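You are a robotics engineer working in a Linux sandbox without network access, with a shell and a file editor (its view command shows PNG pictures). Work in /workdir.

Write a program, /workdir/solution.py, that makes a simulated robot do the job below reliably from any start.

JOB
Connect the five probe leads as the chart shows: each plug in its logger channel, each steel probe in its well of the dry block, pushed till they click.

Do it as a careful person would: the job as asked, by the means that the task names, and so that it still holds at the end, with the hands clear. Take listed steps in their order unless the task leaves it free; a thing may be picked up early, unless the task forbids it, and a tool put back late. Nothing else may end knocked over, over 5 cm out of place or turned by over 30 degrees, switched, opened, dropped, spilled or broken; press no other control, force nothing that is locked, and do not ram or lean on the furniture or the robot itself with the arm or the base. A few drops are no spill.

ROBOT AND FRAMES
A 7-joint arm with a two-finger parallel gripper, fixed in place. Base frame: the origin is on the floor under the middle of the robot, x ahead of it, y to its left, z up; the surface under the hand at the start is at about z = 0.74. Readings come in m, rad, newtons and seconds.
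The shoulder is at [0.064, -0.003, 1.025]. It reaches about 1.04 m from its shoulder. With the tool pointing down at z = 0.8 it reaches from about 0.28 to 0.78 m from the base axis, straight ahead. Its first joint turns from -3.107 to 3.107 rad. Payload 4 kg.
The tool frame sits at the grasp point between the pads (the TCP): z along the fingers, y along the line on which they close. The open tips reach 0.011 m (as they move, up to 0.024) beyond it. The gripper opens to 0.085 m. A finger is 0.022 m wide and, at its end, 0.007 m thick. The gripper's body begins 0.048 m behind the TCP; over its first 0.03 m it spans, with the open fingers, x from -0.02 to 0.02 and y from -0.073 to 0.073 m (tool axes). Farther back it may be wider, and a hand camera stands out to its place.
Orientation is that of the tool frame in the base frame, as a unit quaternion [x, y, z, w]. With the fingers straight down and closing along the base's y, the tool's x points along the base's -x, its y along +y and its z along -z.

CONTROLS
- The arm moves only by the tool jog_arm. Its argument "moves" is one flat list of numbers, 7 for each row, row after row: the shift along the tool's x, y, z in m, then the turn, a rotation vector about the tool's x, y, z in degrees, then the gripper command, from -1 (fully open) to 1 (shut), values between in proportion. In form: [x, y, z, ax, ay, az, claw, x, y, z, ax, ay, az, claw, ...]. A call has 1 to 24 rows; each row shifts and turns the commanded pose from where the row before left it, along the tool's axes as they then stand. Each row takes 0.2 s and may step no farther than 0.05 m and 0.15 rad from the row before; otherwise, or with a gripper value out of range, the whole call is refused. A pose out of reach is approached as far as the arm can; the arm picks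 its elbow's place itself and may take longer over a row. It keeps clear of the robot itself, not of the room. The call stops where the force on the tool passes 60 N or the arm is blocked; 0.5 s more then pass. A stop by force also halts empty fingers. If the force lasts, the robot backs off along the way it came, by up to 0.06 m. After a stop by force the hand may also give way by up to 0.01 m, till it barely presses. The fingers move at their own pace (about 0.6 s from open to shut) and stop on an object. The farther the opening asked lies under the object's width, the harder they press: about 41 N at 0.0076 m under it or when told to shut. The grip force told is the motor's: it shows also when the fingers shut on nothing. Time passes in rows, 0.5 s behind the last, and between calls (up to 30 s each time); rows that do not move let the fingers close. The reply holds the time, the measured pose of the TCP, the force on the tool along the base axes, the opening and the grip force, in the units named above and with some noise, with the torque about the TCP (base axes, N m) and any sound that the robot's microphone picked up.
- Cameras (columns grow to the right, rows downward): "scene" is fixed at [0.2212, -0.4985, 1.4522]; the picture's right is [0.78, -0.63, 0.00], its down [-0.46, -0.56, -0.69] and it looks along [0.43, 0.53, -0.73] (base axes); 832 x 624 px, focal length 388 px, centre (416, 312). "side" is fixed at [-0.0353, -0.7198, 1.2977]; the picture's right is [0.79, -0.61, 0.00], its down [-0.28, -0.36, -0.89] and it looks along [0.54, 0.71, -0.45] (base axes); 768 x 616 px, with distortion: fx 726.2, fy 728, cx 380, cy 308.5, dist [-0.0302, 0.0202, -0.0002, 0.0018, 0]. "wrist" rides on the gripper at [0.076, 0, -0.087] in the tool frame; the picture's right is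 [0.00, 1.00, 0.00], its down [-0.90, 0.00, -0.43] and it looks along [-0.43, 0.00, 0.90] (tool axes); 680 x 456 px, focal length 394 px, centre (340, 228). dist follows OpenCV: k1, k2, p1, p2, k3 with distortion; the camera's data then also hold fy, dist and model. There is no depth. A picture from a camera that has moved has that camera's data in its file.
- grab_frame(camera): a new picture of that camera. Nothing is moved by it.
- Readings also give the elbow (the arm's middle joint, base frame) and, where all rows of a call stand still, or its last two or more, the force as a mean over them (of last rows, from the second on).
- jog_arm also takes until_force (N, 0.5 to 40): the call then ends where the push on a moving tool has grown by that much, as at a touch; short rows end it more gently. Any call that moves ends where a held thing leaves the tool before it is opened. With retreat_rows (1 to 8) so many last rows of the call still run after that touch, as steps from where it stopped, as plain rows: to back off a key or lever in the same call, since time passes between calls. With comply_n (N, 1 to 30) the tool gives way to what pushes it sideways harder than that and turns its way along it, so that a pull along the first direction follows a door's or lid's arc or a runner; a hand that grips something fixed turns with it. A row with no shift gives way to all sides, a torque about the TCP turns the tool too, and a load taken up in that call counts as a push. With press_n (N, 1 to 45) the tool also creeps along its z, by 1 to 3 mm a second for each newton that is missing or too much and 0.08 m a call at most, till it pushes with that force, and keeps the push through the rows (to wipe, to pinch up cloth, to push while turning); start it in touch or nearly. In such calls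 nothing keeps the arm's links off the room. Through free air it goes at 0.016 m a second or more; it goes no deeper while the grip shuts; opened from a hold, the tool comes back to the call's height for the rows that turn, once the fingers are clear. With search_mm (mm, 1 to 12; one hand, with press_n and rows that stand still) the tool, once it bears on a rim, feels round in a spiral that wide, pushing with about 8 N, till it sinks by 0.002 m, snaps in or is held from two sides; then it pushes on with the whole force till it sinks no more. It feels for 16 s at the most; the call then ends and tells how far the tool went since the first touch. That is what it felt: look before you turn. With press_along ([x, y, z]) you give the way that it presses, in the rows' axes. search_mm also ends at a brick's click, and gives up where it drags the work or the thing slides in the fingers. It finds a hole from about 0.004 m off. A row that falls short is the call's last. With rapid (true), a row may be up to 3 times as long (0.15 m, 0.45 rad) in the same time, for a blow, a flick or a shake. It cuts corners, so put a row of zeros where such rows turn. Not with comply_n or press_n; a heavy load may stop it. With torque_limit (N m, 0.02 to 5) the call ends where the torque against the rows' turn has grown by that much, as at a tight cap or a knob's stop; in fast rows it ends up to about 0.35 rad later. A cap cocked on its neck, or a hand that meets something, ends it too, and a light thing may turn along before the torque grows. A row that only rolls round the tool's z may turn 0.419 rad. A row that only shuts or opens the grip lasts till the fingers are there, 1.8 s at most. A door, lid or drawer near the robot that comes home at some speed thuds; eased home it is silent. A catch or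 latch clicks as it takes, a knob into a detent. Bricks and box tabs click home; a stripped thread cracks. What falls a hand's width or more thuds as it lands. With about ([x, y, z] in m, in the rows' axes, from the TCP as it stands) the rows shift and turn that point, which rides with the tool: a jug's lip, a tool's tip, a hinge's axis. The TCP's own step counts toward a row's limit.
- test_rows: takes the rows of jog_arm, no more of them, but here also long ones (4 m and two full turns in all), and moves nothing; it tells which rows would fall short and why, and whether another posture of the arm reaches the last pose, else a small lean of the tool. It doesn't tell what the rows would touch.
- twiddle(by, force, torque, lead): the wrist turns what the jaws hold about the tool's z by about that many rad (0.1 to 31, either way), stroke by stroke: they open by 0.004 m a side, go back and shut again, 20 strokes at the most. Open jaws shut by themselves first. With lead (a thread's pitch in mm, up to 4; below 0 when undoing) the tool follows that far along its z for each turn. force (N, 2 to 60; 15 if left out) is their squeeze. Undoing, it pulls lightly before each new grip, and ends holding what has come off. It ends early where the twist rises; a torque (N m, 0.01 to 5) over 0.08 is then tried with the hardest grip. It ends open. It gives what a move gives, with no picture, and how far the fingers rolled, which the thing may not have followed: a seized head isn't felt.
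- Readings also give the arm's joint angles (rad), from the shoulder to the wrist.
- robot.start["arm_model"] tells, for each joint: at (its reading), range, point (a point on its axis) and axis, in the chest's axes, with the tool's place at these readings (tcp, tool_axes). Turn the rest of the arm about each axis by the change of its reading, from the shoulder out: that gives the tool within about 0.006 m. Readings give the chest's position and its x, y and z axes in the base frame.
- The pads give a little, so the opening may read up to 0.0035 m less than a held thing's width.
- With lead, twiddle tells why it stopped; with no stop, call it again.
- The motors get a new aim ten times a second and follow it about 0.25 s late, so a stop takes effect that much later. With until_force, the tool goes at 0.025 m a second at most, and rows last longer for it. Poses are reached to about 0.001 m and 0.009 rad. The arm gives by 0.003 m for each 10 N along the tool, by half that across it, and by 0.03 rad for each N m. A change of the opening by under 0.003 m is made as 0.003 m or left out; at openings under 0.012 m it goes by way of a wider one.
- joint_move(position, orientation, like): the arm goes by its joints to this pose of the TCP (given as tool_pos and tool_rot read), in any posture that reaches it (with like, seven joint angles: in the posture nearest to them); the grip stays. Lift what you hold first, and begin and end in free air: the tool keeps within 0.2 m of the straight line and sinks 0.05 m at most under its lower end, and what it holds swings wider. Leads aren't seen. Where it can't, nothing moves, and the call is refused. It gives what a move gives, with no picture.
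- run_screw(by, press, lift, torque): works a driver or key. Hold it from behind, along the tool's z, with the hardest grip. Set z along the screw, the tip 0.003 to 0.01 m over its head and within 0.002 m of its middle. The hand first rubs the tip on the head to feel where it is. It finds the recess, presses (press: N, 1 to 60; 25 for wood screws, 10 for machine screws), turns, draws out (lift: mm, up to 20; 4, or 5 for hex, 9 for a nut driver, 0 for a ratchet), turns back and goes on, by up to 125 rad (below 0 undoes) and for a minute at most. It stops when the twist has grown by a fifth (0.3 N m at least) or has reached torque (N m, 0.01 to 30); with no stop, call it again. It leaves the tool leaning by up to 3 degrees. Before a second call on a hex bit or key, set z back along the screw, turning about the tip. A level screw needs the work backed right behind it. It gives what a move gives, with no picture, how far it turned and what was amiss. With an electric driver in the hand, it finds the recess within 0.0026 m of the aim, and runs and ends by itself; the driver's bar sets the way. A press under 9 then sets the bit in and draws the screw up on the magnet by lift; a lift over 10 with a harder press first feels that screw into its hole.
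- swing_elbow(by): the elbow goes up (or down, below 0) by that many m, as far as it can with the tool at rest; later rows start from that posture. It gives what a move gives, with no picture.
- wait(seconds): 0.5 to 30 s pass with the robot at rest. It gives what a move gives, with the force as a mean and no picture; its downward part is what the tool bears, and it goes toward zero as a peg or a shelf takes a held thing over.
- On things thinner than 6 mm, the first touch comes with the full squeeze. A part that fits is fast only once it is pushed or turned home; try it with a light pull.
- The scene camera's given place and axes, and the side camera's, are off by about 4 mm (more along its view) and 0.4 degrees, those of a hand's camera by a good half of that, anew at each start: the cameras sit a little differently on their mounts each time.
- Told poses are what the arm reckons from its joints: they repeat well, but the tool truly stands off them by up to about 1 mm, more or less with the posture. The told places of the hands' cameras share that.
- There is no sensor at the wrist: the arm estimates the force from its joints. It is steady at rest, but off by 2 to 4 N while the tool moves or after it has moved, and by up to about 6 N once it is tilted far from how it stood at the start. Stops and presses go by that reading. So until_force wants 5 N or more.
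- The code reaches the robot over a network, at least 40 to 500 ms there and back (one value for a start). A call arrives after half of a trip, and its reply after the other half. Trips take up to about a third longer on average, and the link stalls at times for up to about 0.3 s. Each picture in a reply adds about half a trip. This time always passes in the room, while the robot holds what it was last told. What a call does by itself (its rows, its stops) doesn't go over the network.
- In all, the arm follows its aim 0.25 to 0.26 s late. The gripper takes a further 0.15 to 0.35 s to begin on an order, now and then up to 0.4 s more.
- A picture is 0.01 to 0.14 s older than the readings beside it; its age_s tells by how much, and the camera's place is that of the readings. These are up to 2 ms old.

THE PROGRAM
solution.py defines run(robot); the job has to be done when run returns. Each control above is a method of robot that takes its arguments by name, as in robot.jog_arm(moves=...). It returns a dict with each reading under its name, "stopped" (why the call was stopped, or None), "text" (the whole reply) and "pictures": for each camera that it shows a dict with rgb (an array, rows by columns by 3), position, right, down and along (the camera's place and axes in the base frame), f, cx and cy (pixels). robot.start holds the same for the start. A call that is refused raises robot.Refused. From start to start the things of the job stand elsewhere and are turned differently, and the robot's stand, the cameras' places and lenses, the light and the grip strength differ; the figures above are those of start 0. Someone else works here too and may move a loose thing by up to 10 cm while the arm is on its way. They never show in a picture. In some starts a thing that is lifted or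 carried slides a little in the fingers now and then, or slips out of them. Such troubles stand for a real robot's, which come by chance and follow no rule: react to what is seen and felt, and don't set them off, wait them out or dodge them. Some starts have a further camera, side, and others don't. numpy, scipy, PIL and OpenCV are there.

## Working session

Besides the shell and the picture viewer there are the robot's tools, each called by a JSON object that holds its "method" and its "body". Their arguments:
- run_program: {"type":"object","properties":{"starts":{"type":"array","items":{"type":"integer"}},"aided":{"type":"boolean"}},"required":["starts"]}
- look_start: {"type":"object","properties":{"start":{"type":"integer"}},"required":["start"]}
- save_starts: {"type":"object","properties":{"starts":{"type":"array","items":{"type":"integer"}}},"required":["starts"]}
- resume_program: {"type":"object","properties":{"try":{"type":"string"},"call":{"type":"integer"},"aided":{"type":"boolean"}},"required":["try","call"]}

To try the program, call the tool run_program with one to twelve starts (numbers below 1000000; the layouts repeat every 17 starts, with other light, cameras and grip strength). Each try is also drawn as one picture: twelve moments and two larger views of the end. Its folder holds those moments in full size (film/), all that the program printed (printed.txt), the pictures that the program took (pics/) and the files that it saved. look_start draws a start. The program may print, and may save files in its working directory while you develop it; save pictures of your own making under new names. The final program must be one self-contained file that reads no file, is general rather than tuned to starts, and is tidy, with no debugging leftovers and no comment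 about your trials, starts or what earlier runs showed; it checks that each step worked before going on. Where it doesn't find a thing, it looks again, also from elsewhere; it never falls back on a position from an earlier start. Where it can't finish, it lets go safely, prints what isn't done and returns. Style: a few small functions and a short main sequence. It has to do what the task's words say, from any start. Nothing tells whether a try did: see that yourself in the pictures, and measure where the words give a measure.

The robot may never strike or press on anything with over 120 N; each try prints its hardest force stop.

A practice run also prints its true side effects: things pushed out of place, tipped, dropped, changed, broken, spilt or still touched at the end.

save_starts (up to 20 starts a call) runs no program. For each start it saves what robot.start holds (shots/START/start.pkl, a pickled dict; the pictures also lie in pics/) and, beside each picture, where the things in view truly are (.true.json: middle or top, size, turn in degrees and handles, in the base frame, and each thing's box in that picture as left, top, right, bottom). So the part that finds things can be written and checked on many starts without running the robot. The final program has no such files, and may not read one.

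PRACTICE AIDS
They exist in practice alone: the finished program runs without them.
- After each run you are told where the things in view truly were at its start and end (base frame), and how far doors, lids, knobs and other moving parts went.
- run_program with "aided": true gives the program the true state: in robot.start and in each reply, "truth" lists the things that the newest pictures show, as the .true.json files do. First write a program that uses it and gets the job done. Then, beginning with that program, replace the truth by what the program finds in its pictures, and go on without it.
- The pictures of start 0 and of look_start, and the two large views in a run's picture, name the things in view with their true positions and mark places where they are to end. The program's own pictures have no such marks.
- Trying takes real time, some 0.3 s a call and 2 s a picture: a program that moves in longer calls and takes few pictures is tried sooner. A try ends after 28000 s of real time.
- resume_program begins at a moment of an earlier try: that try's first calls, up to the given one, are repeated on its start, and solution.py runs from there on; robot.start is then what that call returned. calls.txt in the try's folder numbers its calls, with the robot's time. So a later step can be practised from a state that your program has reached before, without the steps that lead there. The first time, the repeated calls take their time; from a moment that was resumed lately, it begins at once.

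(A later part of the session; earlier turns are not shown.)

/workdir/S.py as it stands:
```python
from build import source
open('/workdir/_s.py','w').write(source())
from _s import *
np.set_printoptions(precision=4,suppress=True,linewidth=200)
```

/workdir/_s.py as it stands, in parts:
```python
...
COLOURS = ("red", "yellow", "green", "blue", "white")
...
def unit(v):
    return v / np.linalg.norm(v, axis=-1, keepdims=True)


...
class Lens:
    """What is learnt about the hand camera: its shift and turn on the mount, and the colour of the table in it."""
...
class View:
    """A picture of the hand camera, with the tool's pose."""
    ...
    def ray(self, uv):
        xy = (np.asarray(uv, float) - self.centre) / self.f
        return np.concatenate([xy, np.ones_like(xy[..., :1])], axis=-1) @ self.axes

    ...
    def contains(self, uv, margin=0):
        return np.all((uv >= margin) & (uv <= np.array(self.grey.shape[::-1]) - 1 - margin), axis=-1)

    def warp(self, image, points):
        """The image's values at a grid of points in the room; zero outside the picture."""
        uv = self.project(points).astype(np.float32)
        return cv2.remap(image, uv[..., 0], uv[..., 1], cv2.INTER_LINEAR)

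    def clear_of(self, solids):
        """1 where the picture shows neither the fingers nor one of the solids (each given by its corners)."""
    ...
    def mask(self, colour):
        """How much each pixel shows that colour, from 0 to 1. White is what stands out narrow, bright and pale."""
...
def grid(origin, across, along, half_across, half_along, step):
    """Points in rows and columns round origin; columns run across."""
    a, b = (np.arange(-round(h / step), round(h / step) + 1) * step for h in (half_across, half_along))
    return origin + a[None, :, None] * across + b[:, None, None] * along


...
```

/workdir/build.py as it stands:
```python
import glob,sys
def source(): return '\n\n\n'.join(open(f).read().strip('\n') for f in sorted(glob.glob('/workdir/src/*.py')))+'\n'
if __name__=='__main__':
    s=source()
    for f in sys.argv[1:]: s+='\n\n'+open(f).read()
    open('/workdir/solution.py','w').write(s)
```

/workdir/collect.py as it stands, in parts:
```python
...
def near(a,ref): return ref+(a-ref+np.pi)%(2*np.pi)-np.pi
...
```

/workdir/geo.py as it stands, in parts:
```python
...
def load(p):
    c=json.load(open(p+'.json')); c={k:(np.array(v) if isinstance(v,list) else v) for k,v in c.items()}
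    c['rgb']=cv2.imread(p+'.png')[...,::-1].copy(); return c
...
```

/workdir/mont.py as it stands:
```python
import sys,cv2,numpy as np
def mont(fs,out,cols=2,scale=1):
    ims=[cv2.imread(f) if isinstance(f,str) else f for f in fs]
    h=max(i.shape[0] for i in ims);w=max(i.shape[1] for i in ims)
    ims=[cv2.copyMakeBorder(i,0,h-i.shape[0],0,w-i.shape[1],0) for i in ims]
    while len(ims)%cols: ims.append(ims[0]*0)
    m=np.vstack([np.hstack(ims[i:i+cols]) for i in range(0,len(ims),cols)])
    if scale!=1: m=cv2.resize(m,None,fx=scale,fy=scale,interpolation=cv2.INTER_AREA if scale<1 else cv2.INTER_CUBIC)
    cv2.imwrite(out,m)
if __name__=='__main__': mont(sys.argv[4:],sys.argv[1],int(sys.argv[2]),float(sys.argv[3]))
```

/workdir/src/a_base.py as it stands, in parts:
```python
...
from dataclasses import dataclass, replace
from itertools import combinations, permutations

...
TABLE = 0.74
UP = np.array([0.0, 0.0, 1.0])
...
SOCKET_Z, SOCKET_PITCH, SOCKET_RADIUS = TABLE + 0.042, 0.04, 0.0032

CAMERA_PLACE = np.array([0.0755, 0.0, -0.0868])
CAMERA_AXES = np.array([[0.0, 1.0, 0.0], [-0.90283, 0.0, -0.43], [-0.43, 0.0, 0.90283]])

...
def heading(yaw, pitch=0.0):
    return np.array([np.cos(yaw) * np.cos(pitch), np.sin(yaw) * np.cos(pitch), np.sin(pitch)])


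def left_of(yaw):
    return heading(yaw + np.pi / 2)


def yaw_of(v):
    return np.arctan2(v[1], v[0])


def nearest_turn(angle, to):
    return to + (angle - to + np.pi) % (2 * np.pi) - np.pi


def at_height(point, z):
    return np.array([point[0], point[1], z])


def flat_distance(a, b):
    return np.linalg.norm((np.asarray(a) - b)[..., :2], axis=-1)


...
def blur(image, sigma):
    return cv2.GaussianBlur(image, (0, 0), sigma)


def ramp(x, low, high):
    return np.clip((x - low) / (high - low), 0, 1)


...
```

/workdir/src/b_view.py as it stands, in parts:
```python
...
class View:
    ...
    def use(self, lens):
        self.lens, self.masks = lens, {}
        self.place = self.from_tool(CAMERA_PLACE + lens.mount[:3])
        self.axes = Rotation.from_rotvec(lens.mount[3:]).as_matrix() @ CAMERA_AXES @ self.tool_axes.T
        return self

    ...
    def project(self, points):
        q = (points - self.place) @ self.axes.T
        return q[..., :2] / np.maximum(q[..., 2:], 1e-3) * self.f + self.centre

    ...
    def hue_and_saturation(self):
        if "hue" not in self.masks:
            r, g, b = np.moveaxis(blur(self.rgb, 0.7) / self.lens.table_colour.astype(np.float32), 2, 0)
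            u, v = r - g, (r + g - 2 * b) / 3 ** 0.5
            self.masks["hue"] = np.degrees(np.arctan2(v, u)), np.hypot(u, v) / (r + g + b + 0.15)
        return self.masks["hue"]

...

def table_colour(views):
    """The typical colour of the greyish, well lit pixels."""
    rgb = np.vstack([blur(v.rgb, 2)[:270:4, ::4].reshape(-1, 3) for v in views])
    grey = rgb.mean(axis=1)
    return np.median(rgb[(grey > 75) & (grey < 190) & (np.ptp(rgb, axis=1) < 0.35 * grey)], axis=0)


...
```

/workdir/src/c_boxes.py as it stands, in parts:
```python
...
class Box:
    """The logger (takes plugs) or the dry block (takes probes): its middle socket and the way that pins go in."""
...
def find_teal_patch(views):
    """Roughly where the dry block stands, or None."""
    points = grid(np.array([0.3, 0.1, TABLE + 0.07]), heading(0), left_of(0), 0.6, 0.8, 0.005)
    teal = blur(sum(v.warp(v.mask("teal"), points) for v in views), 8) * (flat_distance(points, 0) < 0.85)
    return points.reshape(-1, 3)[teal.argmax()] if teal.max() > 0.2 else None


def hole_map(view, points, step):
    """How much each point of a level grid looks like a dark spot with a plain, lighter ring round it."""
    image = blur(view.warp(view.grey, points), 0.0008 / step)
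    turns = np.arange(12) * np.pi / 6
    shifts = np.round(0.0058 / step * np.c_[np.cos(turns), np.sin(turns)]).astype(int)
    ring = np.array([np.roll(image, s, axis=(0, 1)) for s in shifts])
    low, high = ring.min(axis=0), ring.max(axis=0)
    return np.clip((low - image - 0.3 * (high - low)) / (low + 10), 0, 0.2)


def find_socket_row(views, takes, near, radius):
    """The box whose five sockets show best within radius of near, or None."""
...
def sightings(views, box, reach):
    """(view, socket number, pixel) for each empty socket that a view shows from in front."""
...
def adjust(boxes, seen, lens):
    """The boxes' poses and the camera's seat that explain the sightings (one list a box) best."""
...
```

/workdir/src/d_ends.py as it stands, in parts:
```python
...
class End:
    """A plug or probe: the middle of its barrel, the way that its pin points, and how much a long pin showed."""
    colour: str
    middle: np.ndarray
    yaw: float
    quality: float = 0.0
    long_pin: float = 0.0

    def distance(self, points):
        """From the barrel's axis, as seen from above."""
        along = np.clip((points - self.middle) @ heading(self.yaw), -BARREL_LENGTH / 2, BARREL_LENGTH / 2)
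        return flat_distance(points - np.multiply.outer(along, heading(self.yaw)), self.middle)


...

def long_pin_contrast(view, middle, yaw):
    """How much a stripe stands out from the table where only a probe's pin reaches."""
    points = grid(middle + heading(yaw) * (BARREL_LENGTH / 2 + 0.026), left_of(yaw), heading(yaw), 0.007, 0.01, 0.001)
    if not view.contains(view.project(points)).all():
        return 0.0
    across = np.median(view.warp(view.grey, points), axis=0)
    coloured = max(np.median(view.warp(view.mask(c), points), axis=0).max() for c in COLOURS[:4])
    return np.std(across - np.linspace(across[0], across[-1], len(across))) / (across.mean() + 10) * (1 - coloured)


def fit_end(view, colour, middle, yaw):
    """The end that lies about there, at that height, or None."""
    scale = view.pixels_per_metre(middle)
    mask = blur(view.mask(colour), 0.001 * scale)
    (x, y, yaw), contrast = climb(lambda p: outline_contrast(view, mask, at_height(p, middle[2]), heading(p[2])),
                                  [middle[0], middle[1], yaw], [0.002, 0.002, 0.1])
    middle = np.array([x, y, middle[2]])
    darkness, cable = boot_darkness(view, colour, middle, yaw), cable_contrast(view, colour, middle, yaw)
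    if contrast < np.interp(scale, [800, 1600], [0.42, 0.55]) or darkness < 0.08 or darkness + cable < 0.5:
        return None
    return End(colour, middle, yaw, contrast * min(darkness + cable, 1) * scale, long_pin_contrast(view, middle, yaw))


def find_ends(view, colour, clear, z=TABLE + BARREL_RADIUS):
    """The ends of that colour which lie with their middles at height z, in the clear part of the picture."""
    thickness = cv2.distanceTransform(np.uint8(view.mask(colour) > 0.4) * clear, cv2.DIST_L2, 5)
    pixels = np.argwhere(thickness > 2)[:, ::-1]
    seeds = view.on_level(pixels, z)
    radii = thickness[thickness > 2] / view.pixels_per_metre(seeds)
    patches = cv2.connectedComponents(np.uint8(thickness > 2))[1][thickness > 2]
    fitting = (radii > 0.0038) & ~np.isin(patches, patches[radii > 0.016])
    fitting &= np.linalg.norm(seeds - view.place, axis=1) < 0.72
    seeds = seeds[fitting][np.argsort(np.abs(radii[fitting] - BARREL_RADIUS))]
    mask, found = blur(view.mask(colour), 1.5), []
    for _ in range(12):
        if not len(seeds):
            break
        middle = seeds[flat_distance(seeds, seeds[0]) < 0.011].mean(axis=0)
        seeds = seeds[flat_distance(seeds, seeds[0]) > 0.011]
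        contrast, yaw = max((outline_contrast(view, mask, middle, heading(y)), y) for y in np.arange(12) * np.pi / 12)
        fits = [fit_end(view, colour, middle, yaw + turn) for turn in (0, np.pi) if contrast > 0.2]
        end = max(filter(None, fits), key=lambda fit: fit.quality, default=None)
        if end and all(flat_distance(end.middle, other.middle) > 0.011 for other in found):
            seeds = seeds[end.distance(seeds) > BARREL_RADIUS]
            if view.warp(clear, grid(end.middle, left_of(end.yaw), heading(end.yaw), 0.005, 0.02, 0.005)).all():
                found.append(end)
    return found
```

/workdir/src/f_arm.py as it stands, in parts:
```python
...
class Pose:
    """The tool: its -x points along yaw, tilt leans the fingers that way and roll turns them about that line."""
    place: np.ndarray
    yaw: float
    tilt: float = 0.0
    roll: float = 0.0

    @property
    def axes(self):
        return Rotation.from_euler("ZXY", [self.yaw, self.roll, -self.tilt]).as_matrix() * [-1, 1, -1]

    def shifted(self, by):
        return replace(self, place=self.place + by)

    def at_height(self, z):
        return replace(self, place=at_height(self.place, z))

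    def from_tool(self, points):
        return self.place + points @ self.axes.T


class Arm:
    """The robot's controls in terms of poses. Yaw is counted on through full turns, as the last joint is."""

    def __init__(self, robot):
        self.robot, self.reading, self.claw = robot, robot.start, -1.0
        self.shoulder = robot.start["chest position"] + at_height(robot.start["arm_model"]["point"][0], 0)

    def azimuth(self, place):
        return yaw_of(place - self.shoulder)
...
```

View /workdir/v/a.png

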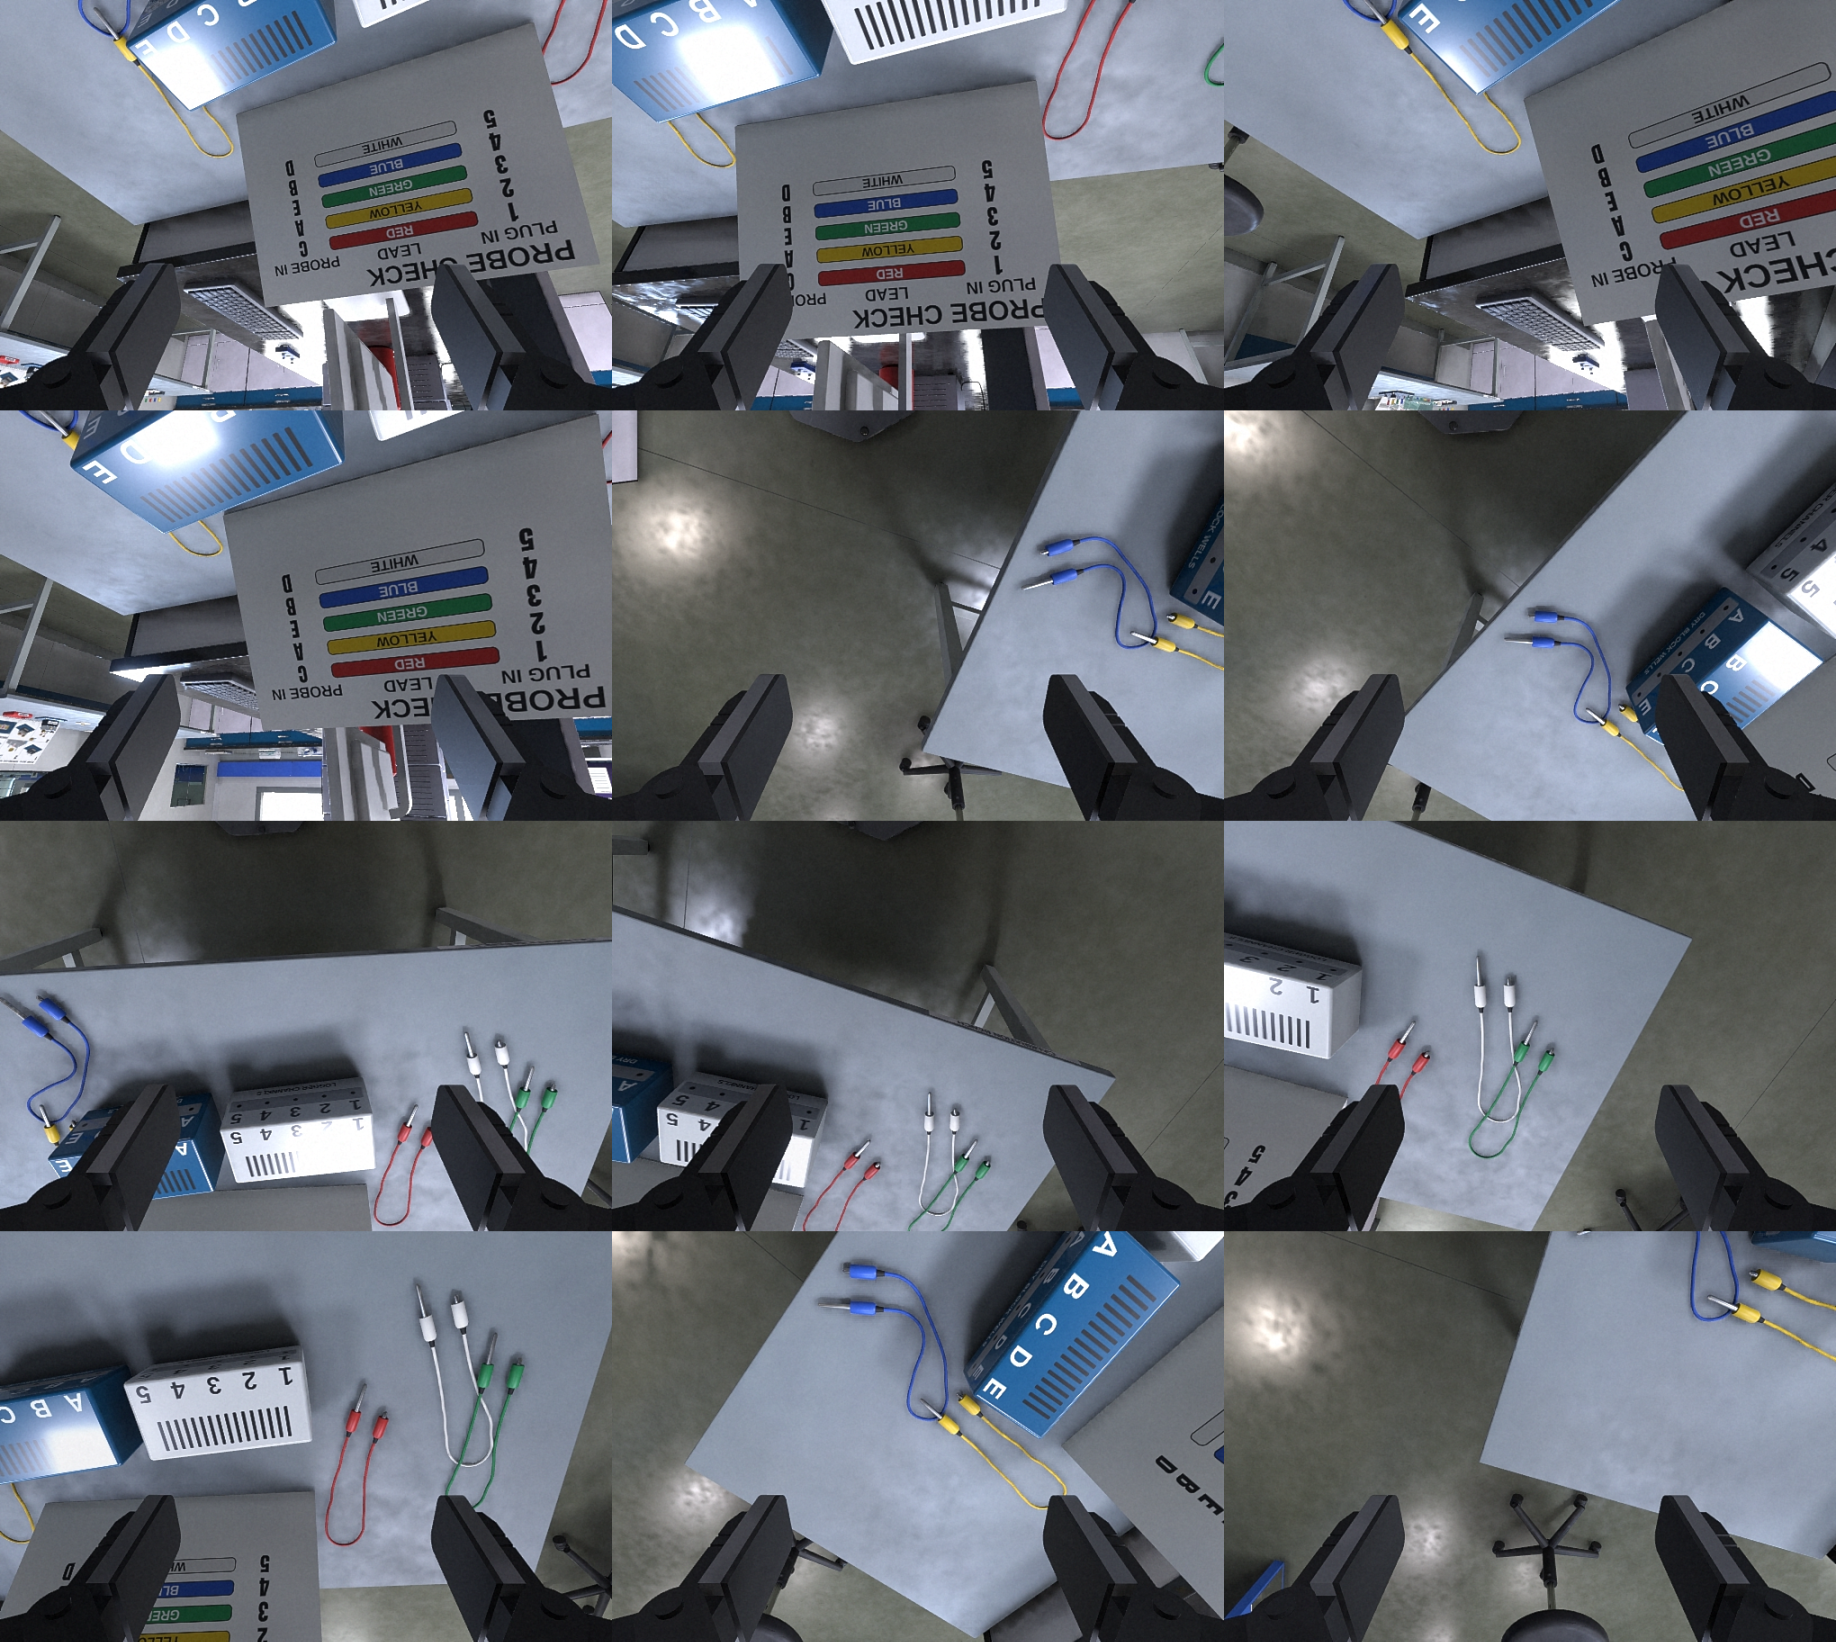

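```bash
cd /workdir && cat > pv.py <<'E'
from S import *
import json,glob,pickle
def pic(f):
    j=json.load(open(f.replace('.png','.json'))); j={k:(np.array(v) if isinstance(v,list) else v) for k,v in j.items()}
    j['rgb']=cv2.imread(f)[...,::-1]; return j
def wrist(D): return sorted(glob.glob(D+'/pics/*wrist.png'))
def tri(obs):
    A=np.zeros((3,3));b=np.zeros(3)
    for v,uv in obs:
        r=unit(v.ray(uv)); M=np.eye(3)-np.outer(r,r); A+=M; b+=M@v.place
    return np.linalg.solve(A,b)
E
cat > t_x.py <<'E'
from pv import *
from mont import mont
D='runs/015_start28'; b0,b1,l=pickle.load(open(D+'/st.pkl','rb')); lens=Lens(**l)
V=[View(pic(f),lens,0.085) for f in wrist(D)[-12:-8]]
off=[(0,0),(612,0),(1224,0),(0,410)]
def P(*a): return tri([(V[k],(np.array(p)-off[k])/0.9) for k,p in enumerate(a) if p])
br=P((236,113),(736,126),(1525,97),(224,513)); bl=P((533,23),(1035,81),None,(598,414)); tr=P((266,306),None,(1588,325),(262,725))
print(br,bl,tr,np.linalg.norm(br-bl),np.linalg.norm(tr-br),np.degrees(np.arcsin(unit(tr-br)[2])))
right=unit((br-bl)*[1,1,0]); up=unit(tr-br-((tr-br)@right)*right); foot=(br+bl)/2; print(foot,right,up,b0,b1)
ims=[]
for v in V:
    pts=grid(foot+up*0.16,right,-up,0.22,0.18,0.0005); im=v.warp(v.rgb,pts)[...,::-1].astype(np.uint8).copy()
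    for a in range(-20,21,5): cv2.line(im,(440+a*20,0),(440+a*20,12),(0,0,255))
    for a in range(0,33,2): cv2.line(im,(0,680-a*20),(12,680-a*20),(0,0,255))
    ims.append(im)
    for c in COLOURS[:4]:
        m=v.warp(v.mask(c),pts)>0.5; m=cv2.morphologyEx(np.uint8(m),cv2.MORPH_CLOSE,np.ones((21,21))); n,L,st,ce=cv2.connectedComponentsWithStats(m); k=1+st[1:,4].argmax()
        print(c,((ce[k]-[440,680])*[0.5,-0.5]).round(1),st[k,2:4]*0.5,end=' | ')
    print()
mont([ims[0],ims[3]],'v/a.png',2)
E
python3 t_x.py
```

```text
[ 0.8123 -0.2242  0.7464] [0.8126 0.1903 0.7478] [ 0.9723 -0.229   1.0001] 0.4144999920595043 0.29996102985252243 57.75491365725386
[ 0.8125 -0.0169  0.7471] [-0.0006 -1.     -0.    ] [ 0.5334 -0.0003  0.8459] {'takes': 'plug', 'middle': array([0.5976, 0.0842, 0.782 ]), 'yaw': np.float64(0.08512221982256887)} {'takes': 'probe', 'middle': array([ 0.6155, -0.1433,  0.782 ]), 'yaw': np.float64(0.12181000052938568)}
red [  0.8 224.3] [195.5  19. ] | yellow [  1.1 194. ] [195.   19.5] | green [  0.9 163.8] [193.5  18. ] | blue [  0.9 133.7] [193.5  18.5] | 
red [  2.3 225.1] [195.5  19.5] | yellow [  2.4 194.5] [195.   19.5] | green [  1.8 164.3] [193.  18.] | blue [  1.3 134.1] [193.   18.5] | 
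red [ 15.8 224.3] [166.   19.5] | yellow [ 11.4 193.8] [175.   19.5] | green [  5.8 163.6] [183.5  18.5] | blue [  1.9 133.5] [192.   18.5] | 
red [  1.5 225.8] [195.5  19. ] | yellow [  1.5 195. ] [195.5  19.5] | green [  1.6 164.7] [193.5  18.5] | blue [  1.5 134.2] [193.5  19. ] | 
```

View /workdir/v/a.png

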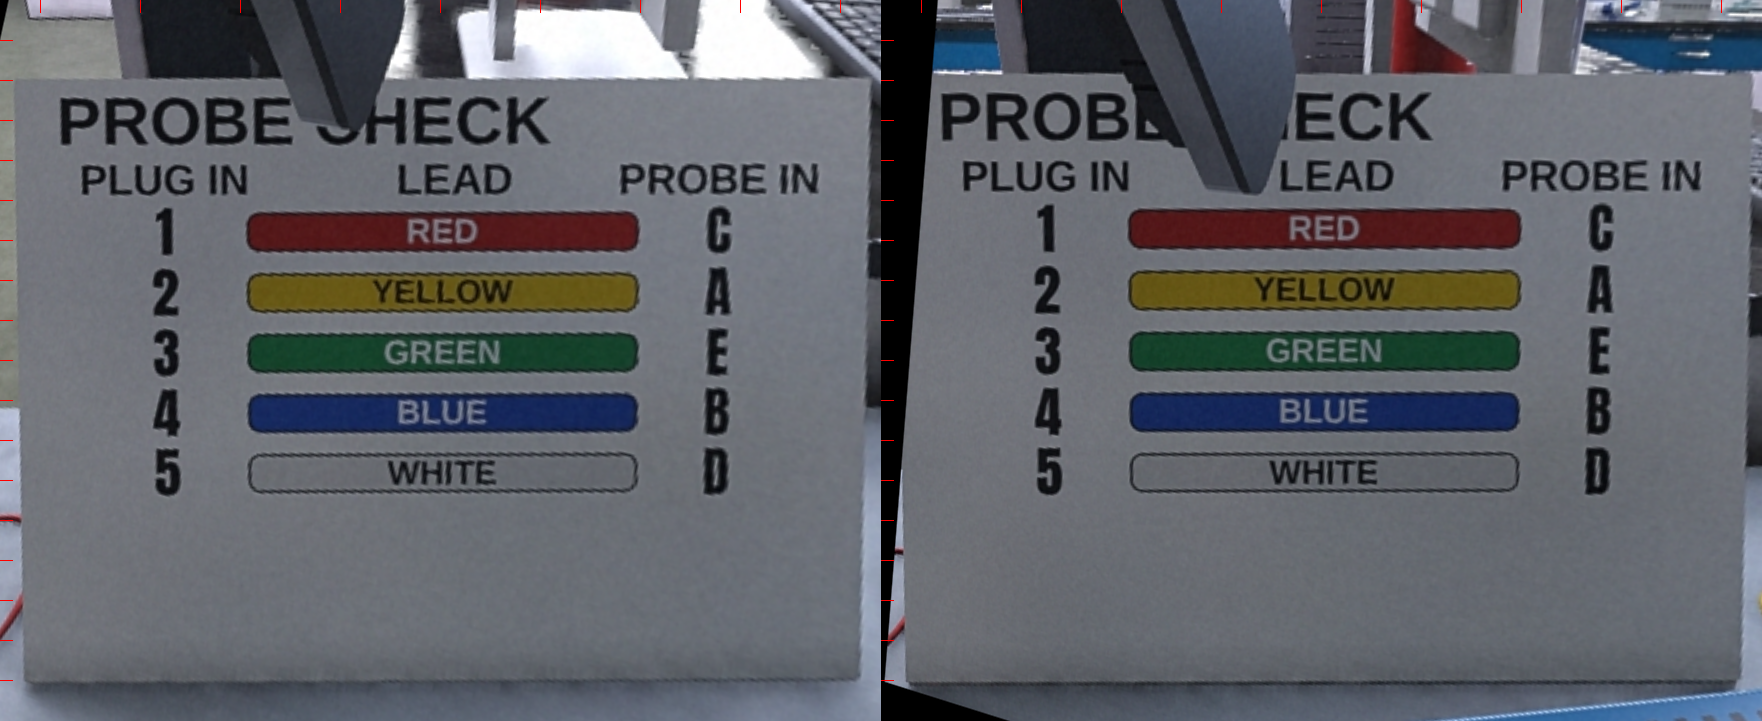

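```bash
cd /workdir
cat > src/e_chart.py <<'E'
# ---------------------------------------------------------------- the chart

@dataclass
class Chart:
    """The leaning board: the middle of its lower edge, and the way that its reader faces."""
    foot: np.ndarray
    yaw: float

    def at(self, right, up):
        return self.foot - right * left_of(self.yaw) + up * heading(self.yaw, CHART_SLOPE)

    def corners(self):
        return np.array([self.at(side * CHART_WIDTH / 2, up) for side in (-1, 1) for up in (0, CHART_HEIGHT)])

    def distance(self, points):
        """From the board and the space under it, where its stand is."""
        offset = points - self.foot
        return np.max([offset @ heading(self.yaw, CHART_SLOPE + np.pi / 2), -offset @ heading(self.yaw),
                       np.abs(offset @ left_of(self.yaw)) - CHART_WIDTH / 2,
                       points[..., 2] - self.at(0, CHART_HEIGHT)[2]], axis=0)


def find_bar(view, colour):
    """The row of that colour's bar and the chart that it lies on, or None. The bar's length tells its distance."""
    filled = cv2.morphologyEx(np.uint8(view.mask(colour) > 0.5), cv2.MORPH_CLOSE, np.ones((5, 5)))
    for contour in cv2.findContours(filled, cv2.RETR_EXTERNAL, cv2.CHAIN_APPROX_SIMPLE)[0]:
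        middle, (length, width), angle = cv2.minAreaRect(contour)
        if length < width:
            length, width, angle = width, length, angle + 90
        ends = middle + np.outer([-0.5, 0.5], heading(np.radians(angle))[:2]) * (length + 0.5)
        if length < 80 or not 5 < length / (width + 1) < 14 or not view.contains(ends, 5).all():
            continue
        rays = view.ray(ends) / -view.ray(ends)[:, 2:]
        ends = view.place + rays * BAR_LENGTH / np.linalg.norm(rays[1] - rays[0])
        ups = CHART_ROWS - (ends[0, 2] - TABLE - CHART_FOOT) / np.sin(CHART_SLOPE)
        row = np.abs(ups).argmin()
        if abs(ups[row]) < 0.012 and cv2.contourArea(contour) > 0.6 * length * width:
            yaw = yaw_of(ends[1] - ends[0]) + np.pi / 2
            yaw += np.pi * (heading(yaw) @ (ends[0] - view.place) < 0)
            foot = ends.mean(axis=0) - CHART_ROWS[row] * heading(yaw, CHART_SLOPE)
            return row, Chart(at_height(foot, TABLE + CHART_FOOT), yaw)
    return None


def glyph(character):
    """The character in narrow bold print, at two pixels a millimetre."""
    canvas = np.zeros((200, 200), np.uint8)
    cv2.putText(canvas, character, (40, 150), cv2.FONT_HERSHEY_SIMPLEX, 5, 1, 1)
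    x, y, width, height = cv2.boundingRect(canvas)
    strokes = cv2.resize(np.float32(canvas[y:y + height, x:x + width]), (round(16 * width / 70), 38), interpolation=cv2.INTER_AREA)
    margin = 36 - strokes.shape[1]
    strokes = np.pad(np.float32(strokes > 0), ((7, 7), (margin // 2, margin - margin // 2)))
    return blur(cv2.dilate(strokes, cv2.getStructuringElement(cv2.MORPH_ELLIPSE, (7, 7))), 1.5)


def read_column(view, chart, right, characters):
    """For each row, which of the characters stands in that column; None if that is in doubt."""
    scores = []
    for up in CHART_ROWS:
        points = grid(chart.at(right, up), -left_of(chart.yaw), -heading(chart.yaw, CHART_SLOPE), 0.017, 0.017, 0.0005)
        if not view.warp(view.clear_of([]), points[12:-12, 12:-12]).all():
            return None
        ink = -view.warp(view.grey, points)
        scores.append([cv2.matchTemplate(ink, glyph(c), cv2.TM_CCOEFF_NORMED).max() for c in characters])
    ranked = sorted((np.array(scores)[range(5), order].sum(), order) for order in permutations(range(5)))
    return ranked[-1][1] if ranked[-1][0] > max(2.5, ranked[-2][0] + 0.04) else None


def read_chart(view):
    """The chart and the socket number for each (colour, "plug" or "probe"), or None."""
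    bars = [find_bar(view, colour) for colour in COLOURS[:4]]
    if None in bars or len({row for row, _ in bars}) < 4:
        return None
    rows, charts = zip(*bars)
    rows += tuple(set(range(5)) - set(rows))
    chart = Chart(np.mean([c.foot for c in charts], axis=0), yaw_of(sum(heading(c.yaw) for c in charts)))
    columns = {"plug": read_column(view, chart, -CHART_COLUMN, "12345"),
               "probe": read_column(view, chart, CHART_COLUMN, "ABCDE")}
    if None in columns.values():
        return None
    return chart, {(colour, kind): columns[kind][row] for colour, row in zip(COLOURS, rows) for kind in columns}
E
python3 - <<'E'
s=open('/workdir/src/a_base.py').read()
s=s.replace("\nCAMERA_PLACE =","""
CHART_WIDTH, CHART_HEIGHT, CHART_FOOT, CHART_SLOPE = 0.42, 0.30, 0.006, np.radians(60)
CHART_ROWS, CHART_COLUMN, BAR_LENGTH = 0.222 - 0.03 * np.arange(5), 0.137, 0.193

CAMERA_PLACE =""",1)
open('/workdir/src/a_base.py','w').write(s)
E
cat > t_x.py <<'E'
from pv import *
from mont import mont
D='runs/015_start28'; b0,b1,l=pickle.load(open(D+'/st.pkl','rb')); lens=Lens(**l)
V=[View(pic(f),lens,0.085) for f in wrist(D)[-12:-8]]
for c in COLOURS[:4]:
    obs=[]
    for v in (V[0],V[1],V[3]):
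        m=cv2.morphologyEx(np.uint8(v.mask(c)>0.5),cv2.MORPH_CLOSE,np.ones((5,5))); cs=cv2.findContours(m,cv2.RETR_EXTERNAL,cv2.CHAIN_APPROX_SIMPLE)[0]
        k=max([x for x in cs if cv2.minAreaRect(x)[0][1]<260],key=cv2.contourArea); obs.append((v,cv2.minAreaRect(k)[0]))
    print(c,tri(obs))
for v in V:
    print([find_bar(v,c) for c in COLOURS[:4]]); r=read_chart(v); print(r)
    if r:
      for right,ch in ((-CHART_COLUMN,'12345'),(CHART_COLUMN,'ABCDE')):
        chart=r[0]; S_=[];ims=[]
        for up in CHART_ROWS:
            points = grid(chart.at(right, up), -left_of(chart.yaw), -heading(chart.yaw, CHART_SLOPE), 0.017, 0.017, 0.0005); ink=-v.warp(v.grey,points); ims.append(np.uint8(-ink))
            S_.append([cv2.matchTemplate(ink, glyph(c), cv2.TM_CCOEFF_NORMED).max() for c in ch])
        print(np.round(S_,2))
mont([np.dstack([x]*3) for x in ims+[np.uint8(255*glyph(c)) for c in '12345ABCDE']],'v/a.png',5,2)
E
python3 t_x.py
```

```text
red [0.465  0.0156 1.1758]
yellow [0.617  0.002  1.0533]
green [ 0.8891 -0.012   0.8927]
blue [ 0.8749 -0.0121  0.867 ]
[(np.int64(0), Chart(foot=array([ 0.8156, -0.0168,  0.746 ]), yaw=np.float64(-0.008171447018308076))), (np.int64(1), Chart(foot=array([ 0.8148, -0.0171,  0.746 ]), yaw=np.float64(-0.00684268670674304))), (np.int64(2), Chart(foot=array([ 0.8177, -0.0174,  0.746 ]), yaw=np.float64(-0.005624125324013685))), (np.int64(3), Chart(foot=array([ 0.817 , -0.0182,  0.746 ]), yaw=np.float64(0.0031813471135000437)))]
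(Chart(foot=array([ 0.8163, -0.0174,  0.746 ]), yaw=np.float64(-0.004364242867441266)), {('red', 'plug'): 0, ('red', 'probe'): 2, ('yellow', 'plug'): 1, ('yellow', 'probe'): 0, ('green', 'plug'): 2, ('green', 'probe'): 4, ('blue', 'plug'): 3, ('blue', 'probe'): 1, ('white', 'plug'): 4, ('white', 'probe'): 3})
[[0.92 0.67 0.71 0.72 0.53]
 [0.42 0.92 0.54 0.56 0.54]
 [0.59 0.74 0.83 0.59 0.73]
 [0.65 0.6  0.65 0.68 0.67]
 [0.45 0.55 0.73 0.49 0.9 ]]
[[0.54 0.83 0.91 0.88 0.7 ]
 [0.78 0.74 0.62 0.74 0.61]
 [0.56 0.74 0.66 0.64 0.94]
 [0.62 0.95 0.76 0.87 0.76]
 [0.58 0.91 0.78 0.93 0.67]]
[(np.int64(0), Chart(foot=array([ 0.8155, -0.0191,  0.746 ]), yaw=np.float64(0.0074393819617519785))), (np.int64(1), Chart(foot=array([ 0.8159, -0.0184,  0.746 ]), yaw=np.float64(0.0037299804103978484))), (np.int64(2), Chart(foot=array([ 0.8185, -0.0192,  0.746 ]), yaw=np.float64(0.0023283881821845043))), (np.int64(3), Chart(foot=array([ 0.817, -0.019,  0.746]), yaw=np.float64(0.004618618347327574)))]
None
[None, None, None, None]
None
[(np.int64(0), Chart(foot=array([ 0.8157, -0.0158,  0.746 ]), yaw=np.float64(-0.01847155313430915))), (np.int64(1), Chart(foot=array([ 0.8151, -0.0191,  0.746 ]), yaw=np.float64(0.007370978584646526))), (np.int64(2), Chart(foot=array([ 0.8175, -0.0191,  0.746 ]), yaw=np.float64(0.0077722338414445424))), (np.int64(3), Chart(foot=array([ 0.8168, -0.0192,  0.746 ]), yaw=np.float64(0.009230079606632469)))]
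(Chart(foot=array([ 0.8163, -0.0183,  0.746 ]), yaw=np.float64(0.001475727056407625)), {('red', 'plug'): 0, ('red', 'probe'): 2, ('yellow', 'plug'): 1, ('yellow', 'probe'): 0, ('green', 'plug'): 2, ('green', 'probe'): 4, ('blue', 'plug'): 3, ('blue', 'probe'): 1, ('white', 'plug'): 4, ('white', 'probe'): 3})
[[0.91 0.66 0.71 0.72 0.52]
 [0.41 0.92 0.53 0.6  0.53]
 [0.59 0.74 0.82 0.59 0.73]
 [0.65 0.6  0.65 0.68 0.67]
 [0.44 0.56 0.74 0.51 0.9 ]]
[[0.52 0.82 0.91 0.88 0.69]
 [0.77 0.75 0.63 0.75 0.63]
 [0.57 0.74 0.65 0.63 0.94]
 [0.63 0.95 0.76 0.87 0.76]
 [0.58 0.91 0.77 0.92 0.67]]
```

View /workdir/v/a.png

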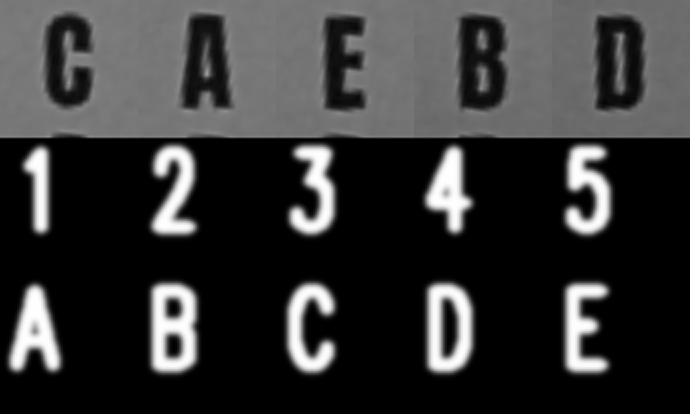

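```bash
cd /workdir && python3 - <<'E'
s=open('src/f_arm.py').read()
a=s.index('class Arm:')
s=s[:a]+'''class Mishap(Exception):
    """A step did not work."""


class Arm:
    """The robot's controls in terms of poses. Yaw is counted on through full turns, as the last joint is."""
    UPPER_ARM, FOREARM, WRIST_TO_TOOL = 0.4208, 0.3143, 0.3095

    def __init__(self, robot):
        self.robot, self.reading, self.claw = robot, robot.start, -1.0
        self.shoulder = robot.start["chest position"] + at_height(robot.start["arm_model"]["point"][0], 0)

    @property
    def pose(self):
        place, axes = np.array(self.reading["tool_pos"]), Rotation.from_quat(self.reading["tool_rot"]).as_matrix()
        return Pose.of(place, axes, self.azimuth(place) + self.reading["joint angles"][6] - np.pi)

    @property
    def force(self):
        return np.array(self.reading["wrist_force"])

    @property
    def opening(self):
        return self.reading["opening"]

    def azimuth(self, place):
        return yaw_of(place - self.shoulder)

    def polar(self, radius, azimuth, z):
        return at_height(self.shoulder + radius * heading(azimuth), z)

    def reaches(self, pose):
        """Whether the wrist is within reach, and its bend within range, with the elbow up."""
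        fingers = pose.axes[:, 2]
        wrist = pose.place - self.WRIST_TO_TOOL * fingers - self.shoulder
        span = np.linalg.norm(wrist)
        if not 0.255 < span < 0.722:
            return False
        elbow = np.arccos((span ** 2 + self.FOREARM ** 2 - self.UPPER_ARM ** 2) / (2 * span * self.FOREARM))
        return heading(yaw_of(wrist), np.arcsin(wrist[2] / span) - elbow) @ fingers > np.cos(1.85)

    def leaned(self, pose):
        """The pose, with the fingers leaning away from the shoulder as little as brings it within reach."""
        for lean in np.arange(0, 1.1, 0.02):
            axes = Rotation.from_rotvec(-lean * left_of(self.azimuth(pose.place))).as_matrix() @ pose.axes
            if self.reaches(Pose.of(pose.place, axes, pose.yaw)):
                return Pose.of(pose.place, axes, pose.yaw)
        return pose

    def wound(self, pose, near=None):
        """The pose with the count of turns that suits the last joint, and if that allows, is close to near."""
        def cost(yaw):
            last_joint = yaw - self.azimuth(pose.place) + np.pi
            return 8 * max(abs(last_joint) - 2.9, 0) + 0.4 * abs(yaw - (self.pose.yaw if near is None else near))

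        return replace(pose, yaw=min(pose.yaw + 2 * np.pi * np.arange(-3, 4), key=cost))

    def between(self, start, goal, step, swing=False):
        """Poses a row apart from start to goal: along a straight line, or swinging round the shoulder."""
        ends = np.array([[*p.place, p.yaw, p.tilt, p.roll, flat_distance(p.place, self.shoulder), self.azimuth(p.place)]
                         for p in (start, goal)])
        change = ends[1] - ends[0]
        length = np.linalg.norm([change[2], change[6], change[7] * ends[:, 6].max()] if swing else change[:3])
        count = int(max(length / step, np.abs(change[3:6]).sum() / 0.14)) + 1
        return [Pose(self.polar(v[6], v[7], v[2]) if swing else v[:3], *v[3:6])
                for v in np.linspace(*ends, count + 1)[1:]]

    def jog(self, rows, **options):
        """Runs the rows; False if they were stopped."""
        for first in range(0, len(rows), 24):
            moves = [value for row in rows[first:first + 24] for value in (*map(float, row), self.claw)]
            self.reading = self.robot.jog_arm(moves=moves, **options)
            if self.reading["stopped"]:
                return False
        return True

    def go(self, *goals, step=0.045, **options):
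        """Goes straight through the goals; False if it was stopped."""
        poses = [self.pose]
        for goal in goals:
            poses += self.between(poses[-1], goal, step)
        return self.jog([[*(b.place - a.place) @ a.axes, *Rotation.from_matrix(a.axes.T @ b.axes).as_rotvec(degrees=True)]
                         for a, b in zip(poses, poses[1:])], **options)

    def fly(self, *goals, step=0.04, swing=False):
        """Goes through free air, leaning where the reach asks for it."""
        poses = [self.pose]
        for goal in goals:
            poses += self.between(poses[-1], goal, step, swing)
        if not self.go(*map(self.leaned, poses[1:])):
            raise Mishap(f"the arm was stopped on its way ({self.reading['stopped']})")

    def travel(self, goal):
        """Goes up over everything on the table, round to the goal and down to it."""
        height = max(goal.place[2], CLEAR_HEIGHT)
        if self.pose.place[2] < CLEAR_HEIGHT - 0.01:
            self.fly(self.pose.at_height(CLEAR_HEIGHT))
        self.fly(goal.at_height(height), goal, swing=True)

    def settle(self, goal):
        for _ in range(3):
            if np.abs(self.pose.place - goal.place).max() > 0.0005:
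                self.go(goal)

    def open_to(self, width):
        self.claw = 1 - 2 * float(width) / 0.085
        self.jog([np.zeros(6)])

    def view(self, lens):
        return View(self.robot.grab_frame(camera="wrist")["pictures"]["wrist"], lens, self.opening)
'''
s=s.replace('''    @property
    def axes(self):''','''    @staticmethod
    def of(place, axes, near):
        yaw, roll, lean_back = Rotation.from_matrix(axes * [-1, 1, -1]).as_euler("ZXY")
        return Pose(place, nearest_turn(yaw, near), -lean_back, roll)

    @property
    def axes(self):''',1)
open('src/f_arm.py','w').write(s)
s=open('src/a_base.py').read()
s=s.replace("\nCAMERA_PLACE =","""
CLEAR_HEIGHT, HANG_HEIGHT = TABLE + 0.31, TABLE + 0.56
HANG_OFFSET = 0.06
GRIP_BEHIND, GRIP_TILT = 0.02, 0.14

CAMERA_PLACE =""",1).replace("from itertools import combinations, permutations","from itertools import permutations, product")
open('src/a_base.py','w').write(s)
E
cat > src/g_bench.py <<'E'
# ---------------------------------------------------------------- looking over the bench

class Bench:
    """What has been found on the table, and which ends are seated so far."""

    def __init__(self):
        self.lens = Lens(np.zeros(6), np.ones(3))
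        self.boxes, self.chart, self.wiring, self.edge = {}, None, {}, None
        self.seated, self.views = set(), []

    @property
    def yaw(self):
        return yaw_of(self.boxes["plug"].middle - self.boxes["probe"].middle) - np.pi / 2

    @property
    def facing(self):
        return yaw_of(sum(heading(box.yaw) for box in self.boxes.values()))

    def at(self, left, behind, z=TABLE):
        """A place reckoned from the middle between the two rows of sockets."""
        middle = np.mean([box.middle for box in self.boxes.values()], axis=0)
        return at_height(middle + np.multiply.outer(left, left_of(self.facing)) + np.multiply.outer(behind, heading(self.facing)), z)

    def socket(self, colour, kind):
        return self.boxes[kind].socket(self.wiring[colour, kind])

    def solids(self):
        return [thing.corners() for thing in (*self.boxes.values(), self.chart)]

    def clearance(self, points):
        return np.min([thing.distance(points) for thing in (*self.boxes.values(), self.chart)], axis=0)

    def inside_edge(self, points):
        place, yaw = self.edge
        return (points - place) @ heading(yaw)


def look_at(arm, bench, point, height, yaw=None, tilt=0.0):
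    """A view from that height with the point in the part of the picture above the fingers."""
    yaw = arm.azimuth(point) - 0.4 if yaw is None else yaw
    camera = point - heading(yaw) * (height + 0.087 - point[2]) * np.tan(0.25 + tilt)
    pose = Pose(at_height(camera + heading(yaw) * (0.076 + 0.087 * tilt), height), yaw, tilt)
    radius = max(flat_distance(pose.place, arm.shoulder), 0.28 + 0.3 * tilt)
    arm.travel(arm.wound(replace(pose, place=arm.polar(radius, arm.azimuth(pose.place), height))))
    return arm.view(bench.lens)


def facing_pose(arm, box, ahead, z):
    """A pose in front of a box's sockets that the last joint is at ease with."""
    place = at_height(box.middle - ahead * heading(box.yaw), z)
    return arm.wound(Pose(place, min(box.yaw, arm.azimuth(place) - 0.3), 0.1))


def find_box(arm, bench, takes, near):
    """Finds a box's sockets round near; returns the views of them."""
    for left, behind in ((0, 0), (0, -0.06), (0.08, 0), (-0.08, 0), (0, 0.08), (0.16, -0.04), (-0.16, -0.04)):
        guess = Box(takes, near + left * left_of(arm.azimuth(near)) + behind * heading(arm.azimuth(near)), arm.azimuth(near))
        arm.travel(facing_pose(arm, guess, 0.07, TABLE + 0.26))
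        views = [arm.view(bench.lens)]
        box = find_socket_row(views, takes, guess.middle, 0.11)
        if box and (teal_share(views[0], box) > 0.2) == (takes == "probe"):
            arm.fly(facing_pose(arm, box, 0.05, TABLE + 0.16))
            views.append(arm.view(bench.lens))
            if len({index for _, index, _ in sightings(views, box, 0.007)}) >= 4:
                bench.boxes[takes] = box
                return views
    raise Mishap(f"the sockets for the {takes}s were not found")


def find_boxes(arm, bench):
    """Finds both boxes, and from their sockets how the camera sits on its mount."""
    for radius in (0.33, 0.5):
        views = [look_at(arm, bench, arm.polar(radius + 0.05, azimuth, TABLE), TABLE + 0.38) for azimuth in (1.1, 0.4, -0.3)]
        bench.lens.table_colour = table_colour(views)
        teal = find_teal_patch(views)
        if teal is not None:
            break
    else:
        raise Mishap("the dry block was not found")
    views += find_box(arm, bench, "probe", at_height(teal - 0.05 * heading(arm.azimuth(teal)), SOCKET_Z))
    views += find_box(arm, bench, "plug", bench.boxes["probe"].socket(-3.6))
    boxes = list(bench.boxes.values())
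    for reach in (0.007, 0.003):
        boxes, bench.lens = adjust(boxes, [sightings(views, box, reach) for box in boxes], bench.lens)
        views = [view.use(bench.lens) for view in views]
    bench.boxes = {box.takes: box for box in boxes}


def study_chart(arm, bench):
    for left, behind, height in ((0, 0, 0.33), (0, 0.04, 0.38), (0.07, -0.03, 0.33), (-0.07, -0.03, 0.33),
                                 (0.14, 0, 0.38), (-0.14, 0, 0.38), (0, -0.06, 0.42)):
        yaw = min(bench.facing, arm.azimuth(bench.at(left, behind)) - 0.1)
        place = bench.at(left, behind, TABLE + height) + (bench.facing - yaw) * 0.25 * left_of(yaw)
        arm.travel(arm.wound(Pose(place, yaw, 0.62)))
        found = read_chart(arm.view(bench.lens))
        if found:
            bench.chart, bench.wiring = found
            return
    raise Mishap("the chart could not be read")


def top_view(bench, image_of, points):
    """The mean, over the views that show each point, of what image_of makes of them; NaN where none does."""
    weights = [view.warp(np.float32(view.clear_of(bench.solids())), points)
               / np.linalg.norm(points - view.place, axis=-1) ** 4 for view in bench.views]
    total = sum(weights)
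    return sum(w * view.warp(image_of(view), points) for w, view in zip(weights, bench.views)) / np.where(total, total, np.nan)


def find_front_edge(bench):
    """The line in front of the boxes where the table's colour ends: a place on it and the way inward."""
    best = (-np.inf, None)
    for yaw in bench.facing + np.radians(np.arange(-20, 21, 2)):
        points = grid(bench.at(0, -0.2), left_of(yaw), heading(yaw), 0.45, 0.15, 0.005)
        likeness = top_view(bench, View.table_likeness, points)
        steps = np.nansum(likeness[4:] - likeness[:-4], axis=1)
        best = max(best, (steps.max(), (points[steps.argmax() + 3, 90], yaw)), key=lambda found: found[0])
    return best[1]


def survey(arm, bench, wider=False):
    """Takes new views of the table beside and in front of the boxes."""
    stations = [(0.36, 0.1), (0.33, -0.08), (0, -0.1), (-0.33, -0.08), (-0.36, 0.1)]
    if wider:
        stations = [(0.4, 0.25), (0.5, 0.05), (0.2, 0.1), (0.15, -0.12), (-0.15, -0.12), (-0.2, 0.1), (-0.5, 0.05), (-0.4, 0.25)]
    if (arm.pose.place - bench.at(0, 0)) @ left_of(bench.facing) < 0:
        stations.reverse()
    arm.open_to(0.085)
    bench.views = [look_at(arm, bench, bench.at(*station), CLEAR_HEIGHT) for station in stations]


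def loose_ends(bench, colour, views):
    """The ends of that lead that lie on the table, the clearest first."""
    groups = []
    found = [end for view in views for end in find_ends(view, colour, view.clear_of(bench.solids()))]
    for end in sorted(found, key=lambda e: -e.quality):
        group = next((g for g in groups if flat_distance(g[0].middle, end.middle) < 0.013), None)
        if group:
            group.append(end)
        elif bench.inside_edge(end.middle) > -0.02 and bench.clearance(end.middle) > 0:
            groups.append([end])
    ends = [replace(g[0], quality=sum(e.quality for e in g), long_pin=sum((e.long_pin for e in g), ())) for g in groups]
    return sorted(ends, key=lambda e: -e.quality)
E
python3 - <<'E'
s=open('/workdir/src/b_view.py').read()
s=s.replace('''

def table_colour(views):''','''
    def table_likeness(self):
        if "table" not in self.masks:
            ratios = blur(self.rgb, 1.5) / self.lens.table_colour.astype(np.float32)
            self.masks["table"] = ramp(self.hue_and_saturation()[1], 0.09, 0.04) * ramp(ratios.mean(axis=2), 0.45, 0.75)
        return self.masks["table"]


def table_colour(views):''',1)
open('/workdir/src/b_view.py','w').write(s)
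s=open('/workdir/src/c_boxes.py').read()
s=s.replace('''def hole_map(''','''def teal_share(view, box):
    face = grid(box.middle + 0.035 * UP, left_of(box.yaw), UP, 0.09, 0.015, 0.003)
    return view.warp(view.mask("teal"), face).mean()


def hole_map(''',1)
open('/workdir/src/c_boxes.py','w').write(s)
s=open('/workdir/src/d_ends.py').read()
s=s.replace("long_pin: float = 0.0","long_pin: tuple = ()").replace('''    """How much a stripe stands out from the table where only a probe's pin reaches."""''','''    """How much a stripe stands out where only a probe's pin reaches: one value, or none if that is not in view."""''').replace("        return 0.0\n    across = np.median","        return ()\n    across = np.median")
s=s.replace("    return np.std(across - np.linspace(across[0], across[-1], len(across))) / (across.mean() + 10) * (1 - coloured)","    stripe = np.std(across - np.linspace(across[0], across[-1], len(across))) / (across.mean() + 10)\n    return (stripe,) if coloured < 0.3 else ()")
s=s.replace("if not view.contains(view.project(points)).all():\n        return ()","if not view.warp(clear, points).all():\n        return ()").replace("def long_pin_contrast(view, middle, yaw)","def long_pin_contrast(view, clear, middle, yaw)")
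s=s.replace("    return End(colour, middle, yaw, contrast * min(darkness + cable, 1) * scale, long_pin_contrast(view, middle, yaw))","    return End(colour, middle, yaw, contrast * min(darkness + cable, 1) * scale)")
s=s.replace("                found.append(end)\n","                found.append(replace(end, long_pin=long_pin_contrast(view, clear, end.middle, end.yaw)))\n")
open('/workdir/src/d_ends.py','w').write(s)
s=open('/workdir/src/a_base.py').read()
s=s.replace("    return np.array([point[0], point[1], z])","    return np.concatenate([np.asarray(point)[..., :2], np.full(np.shape(point)[:-1] + (1,), z)], axis=-1)")
open('/workdir/src/a_base.py','w').write(s)
E
```

```text
(no output)
```

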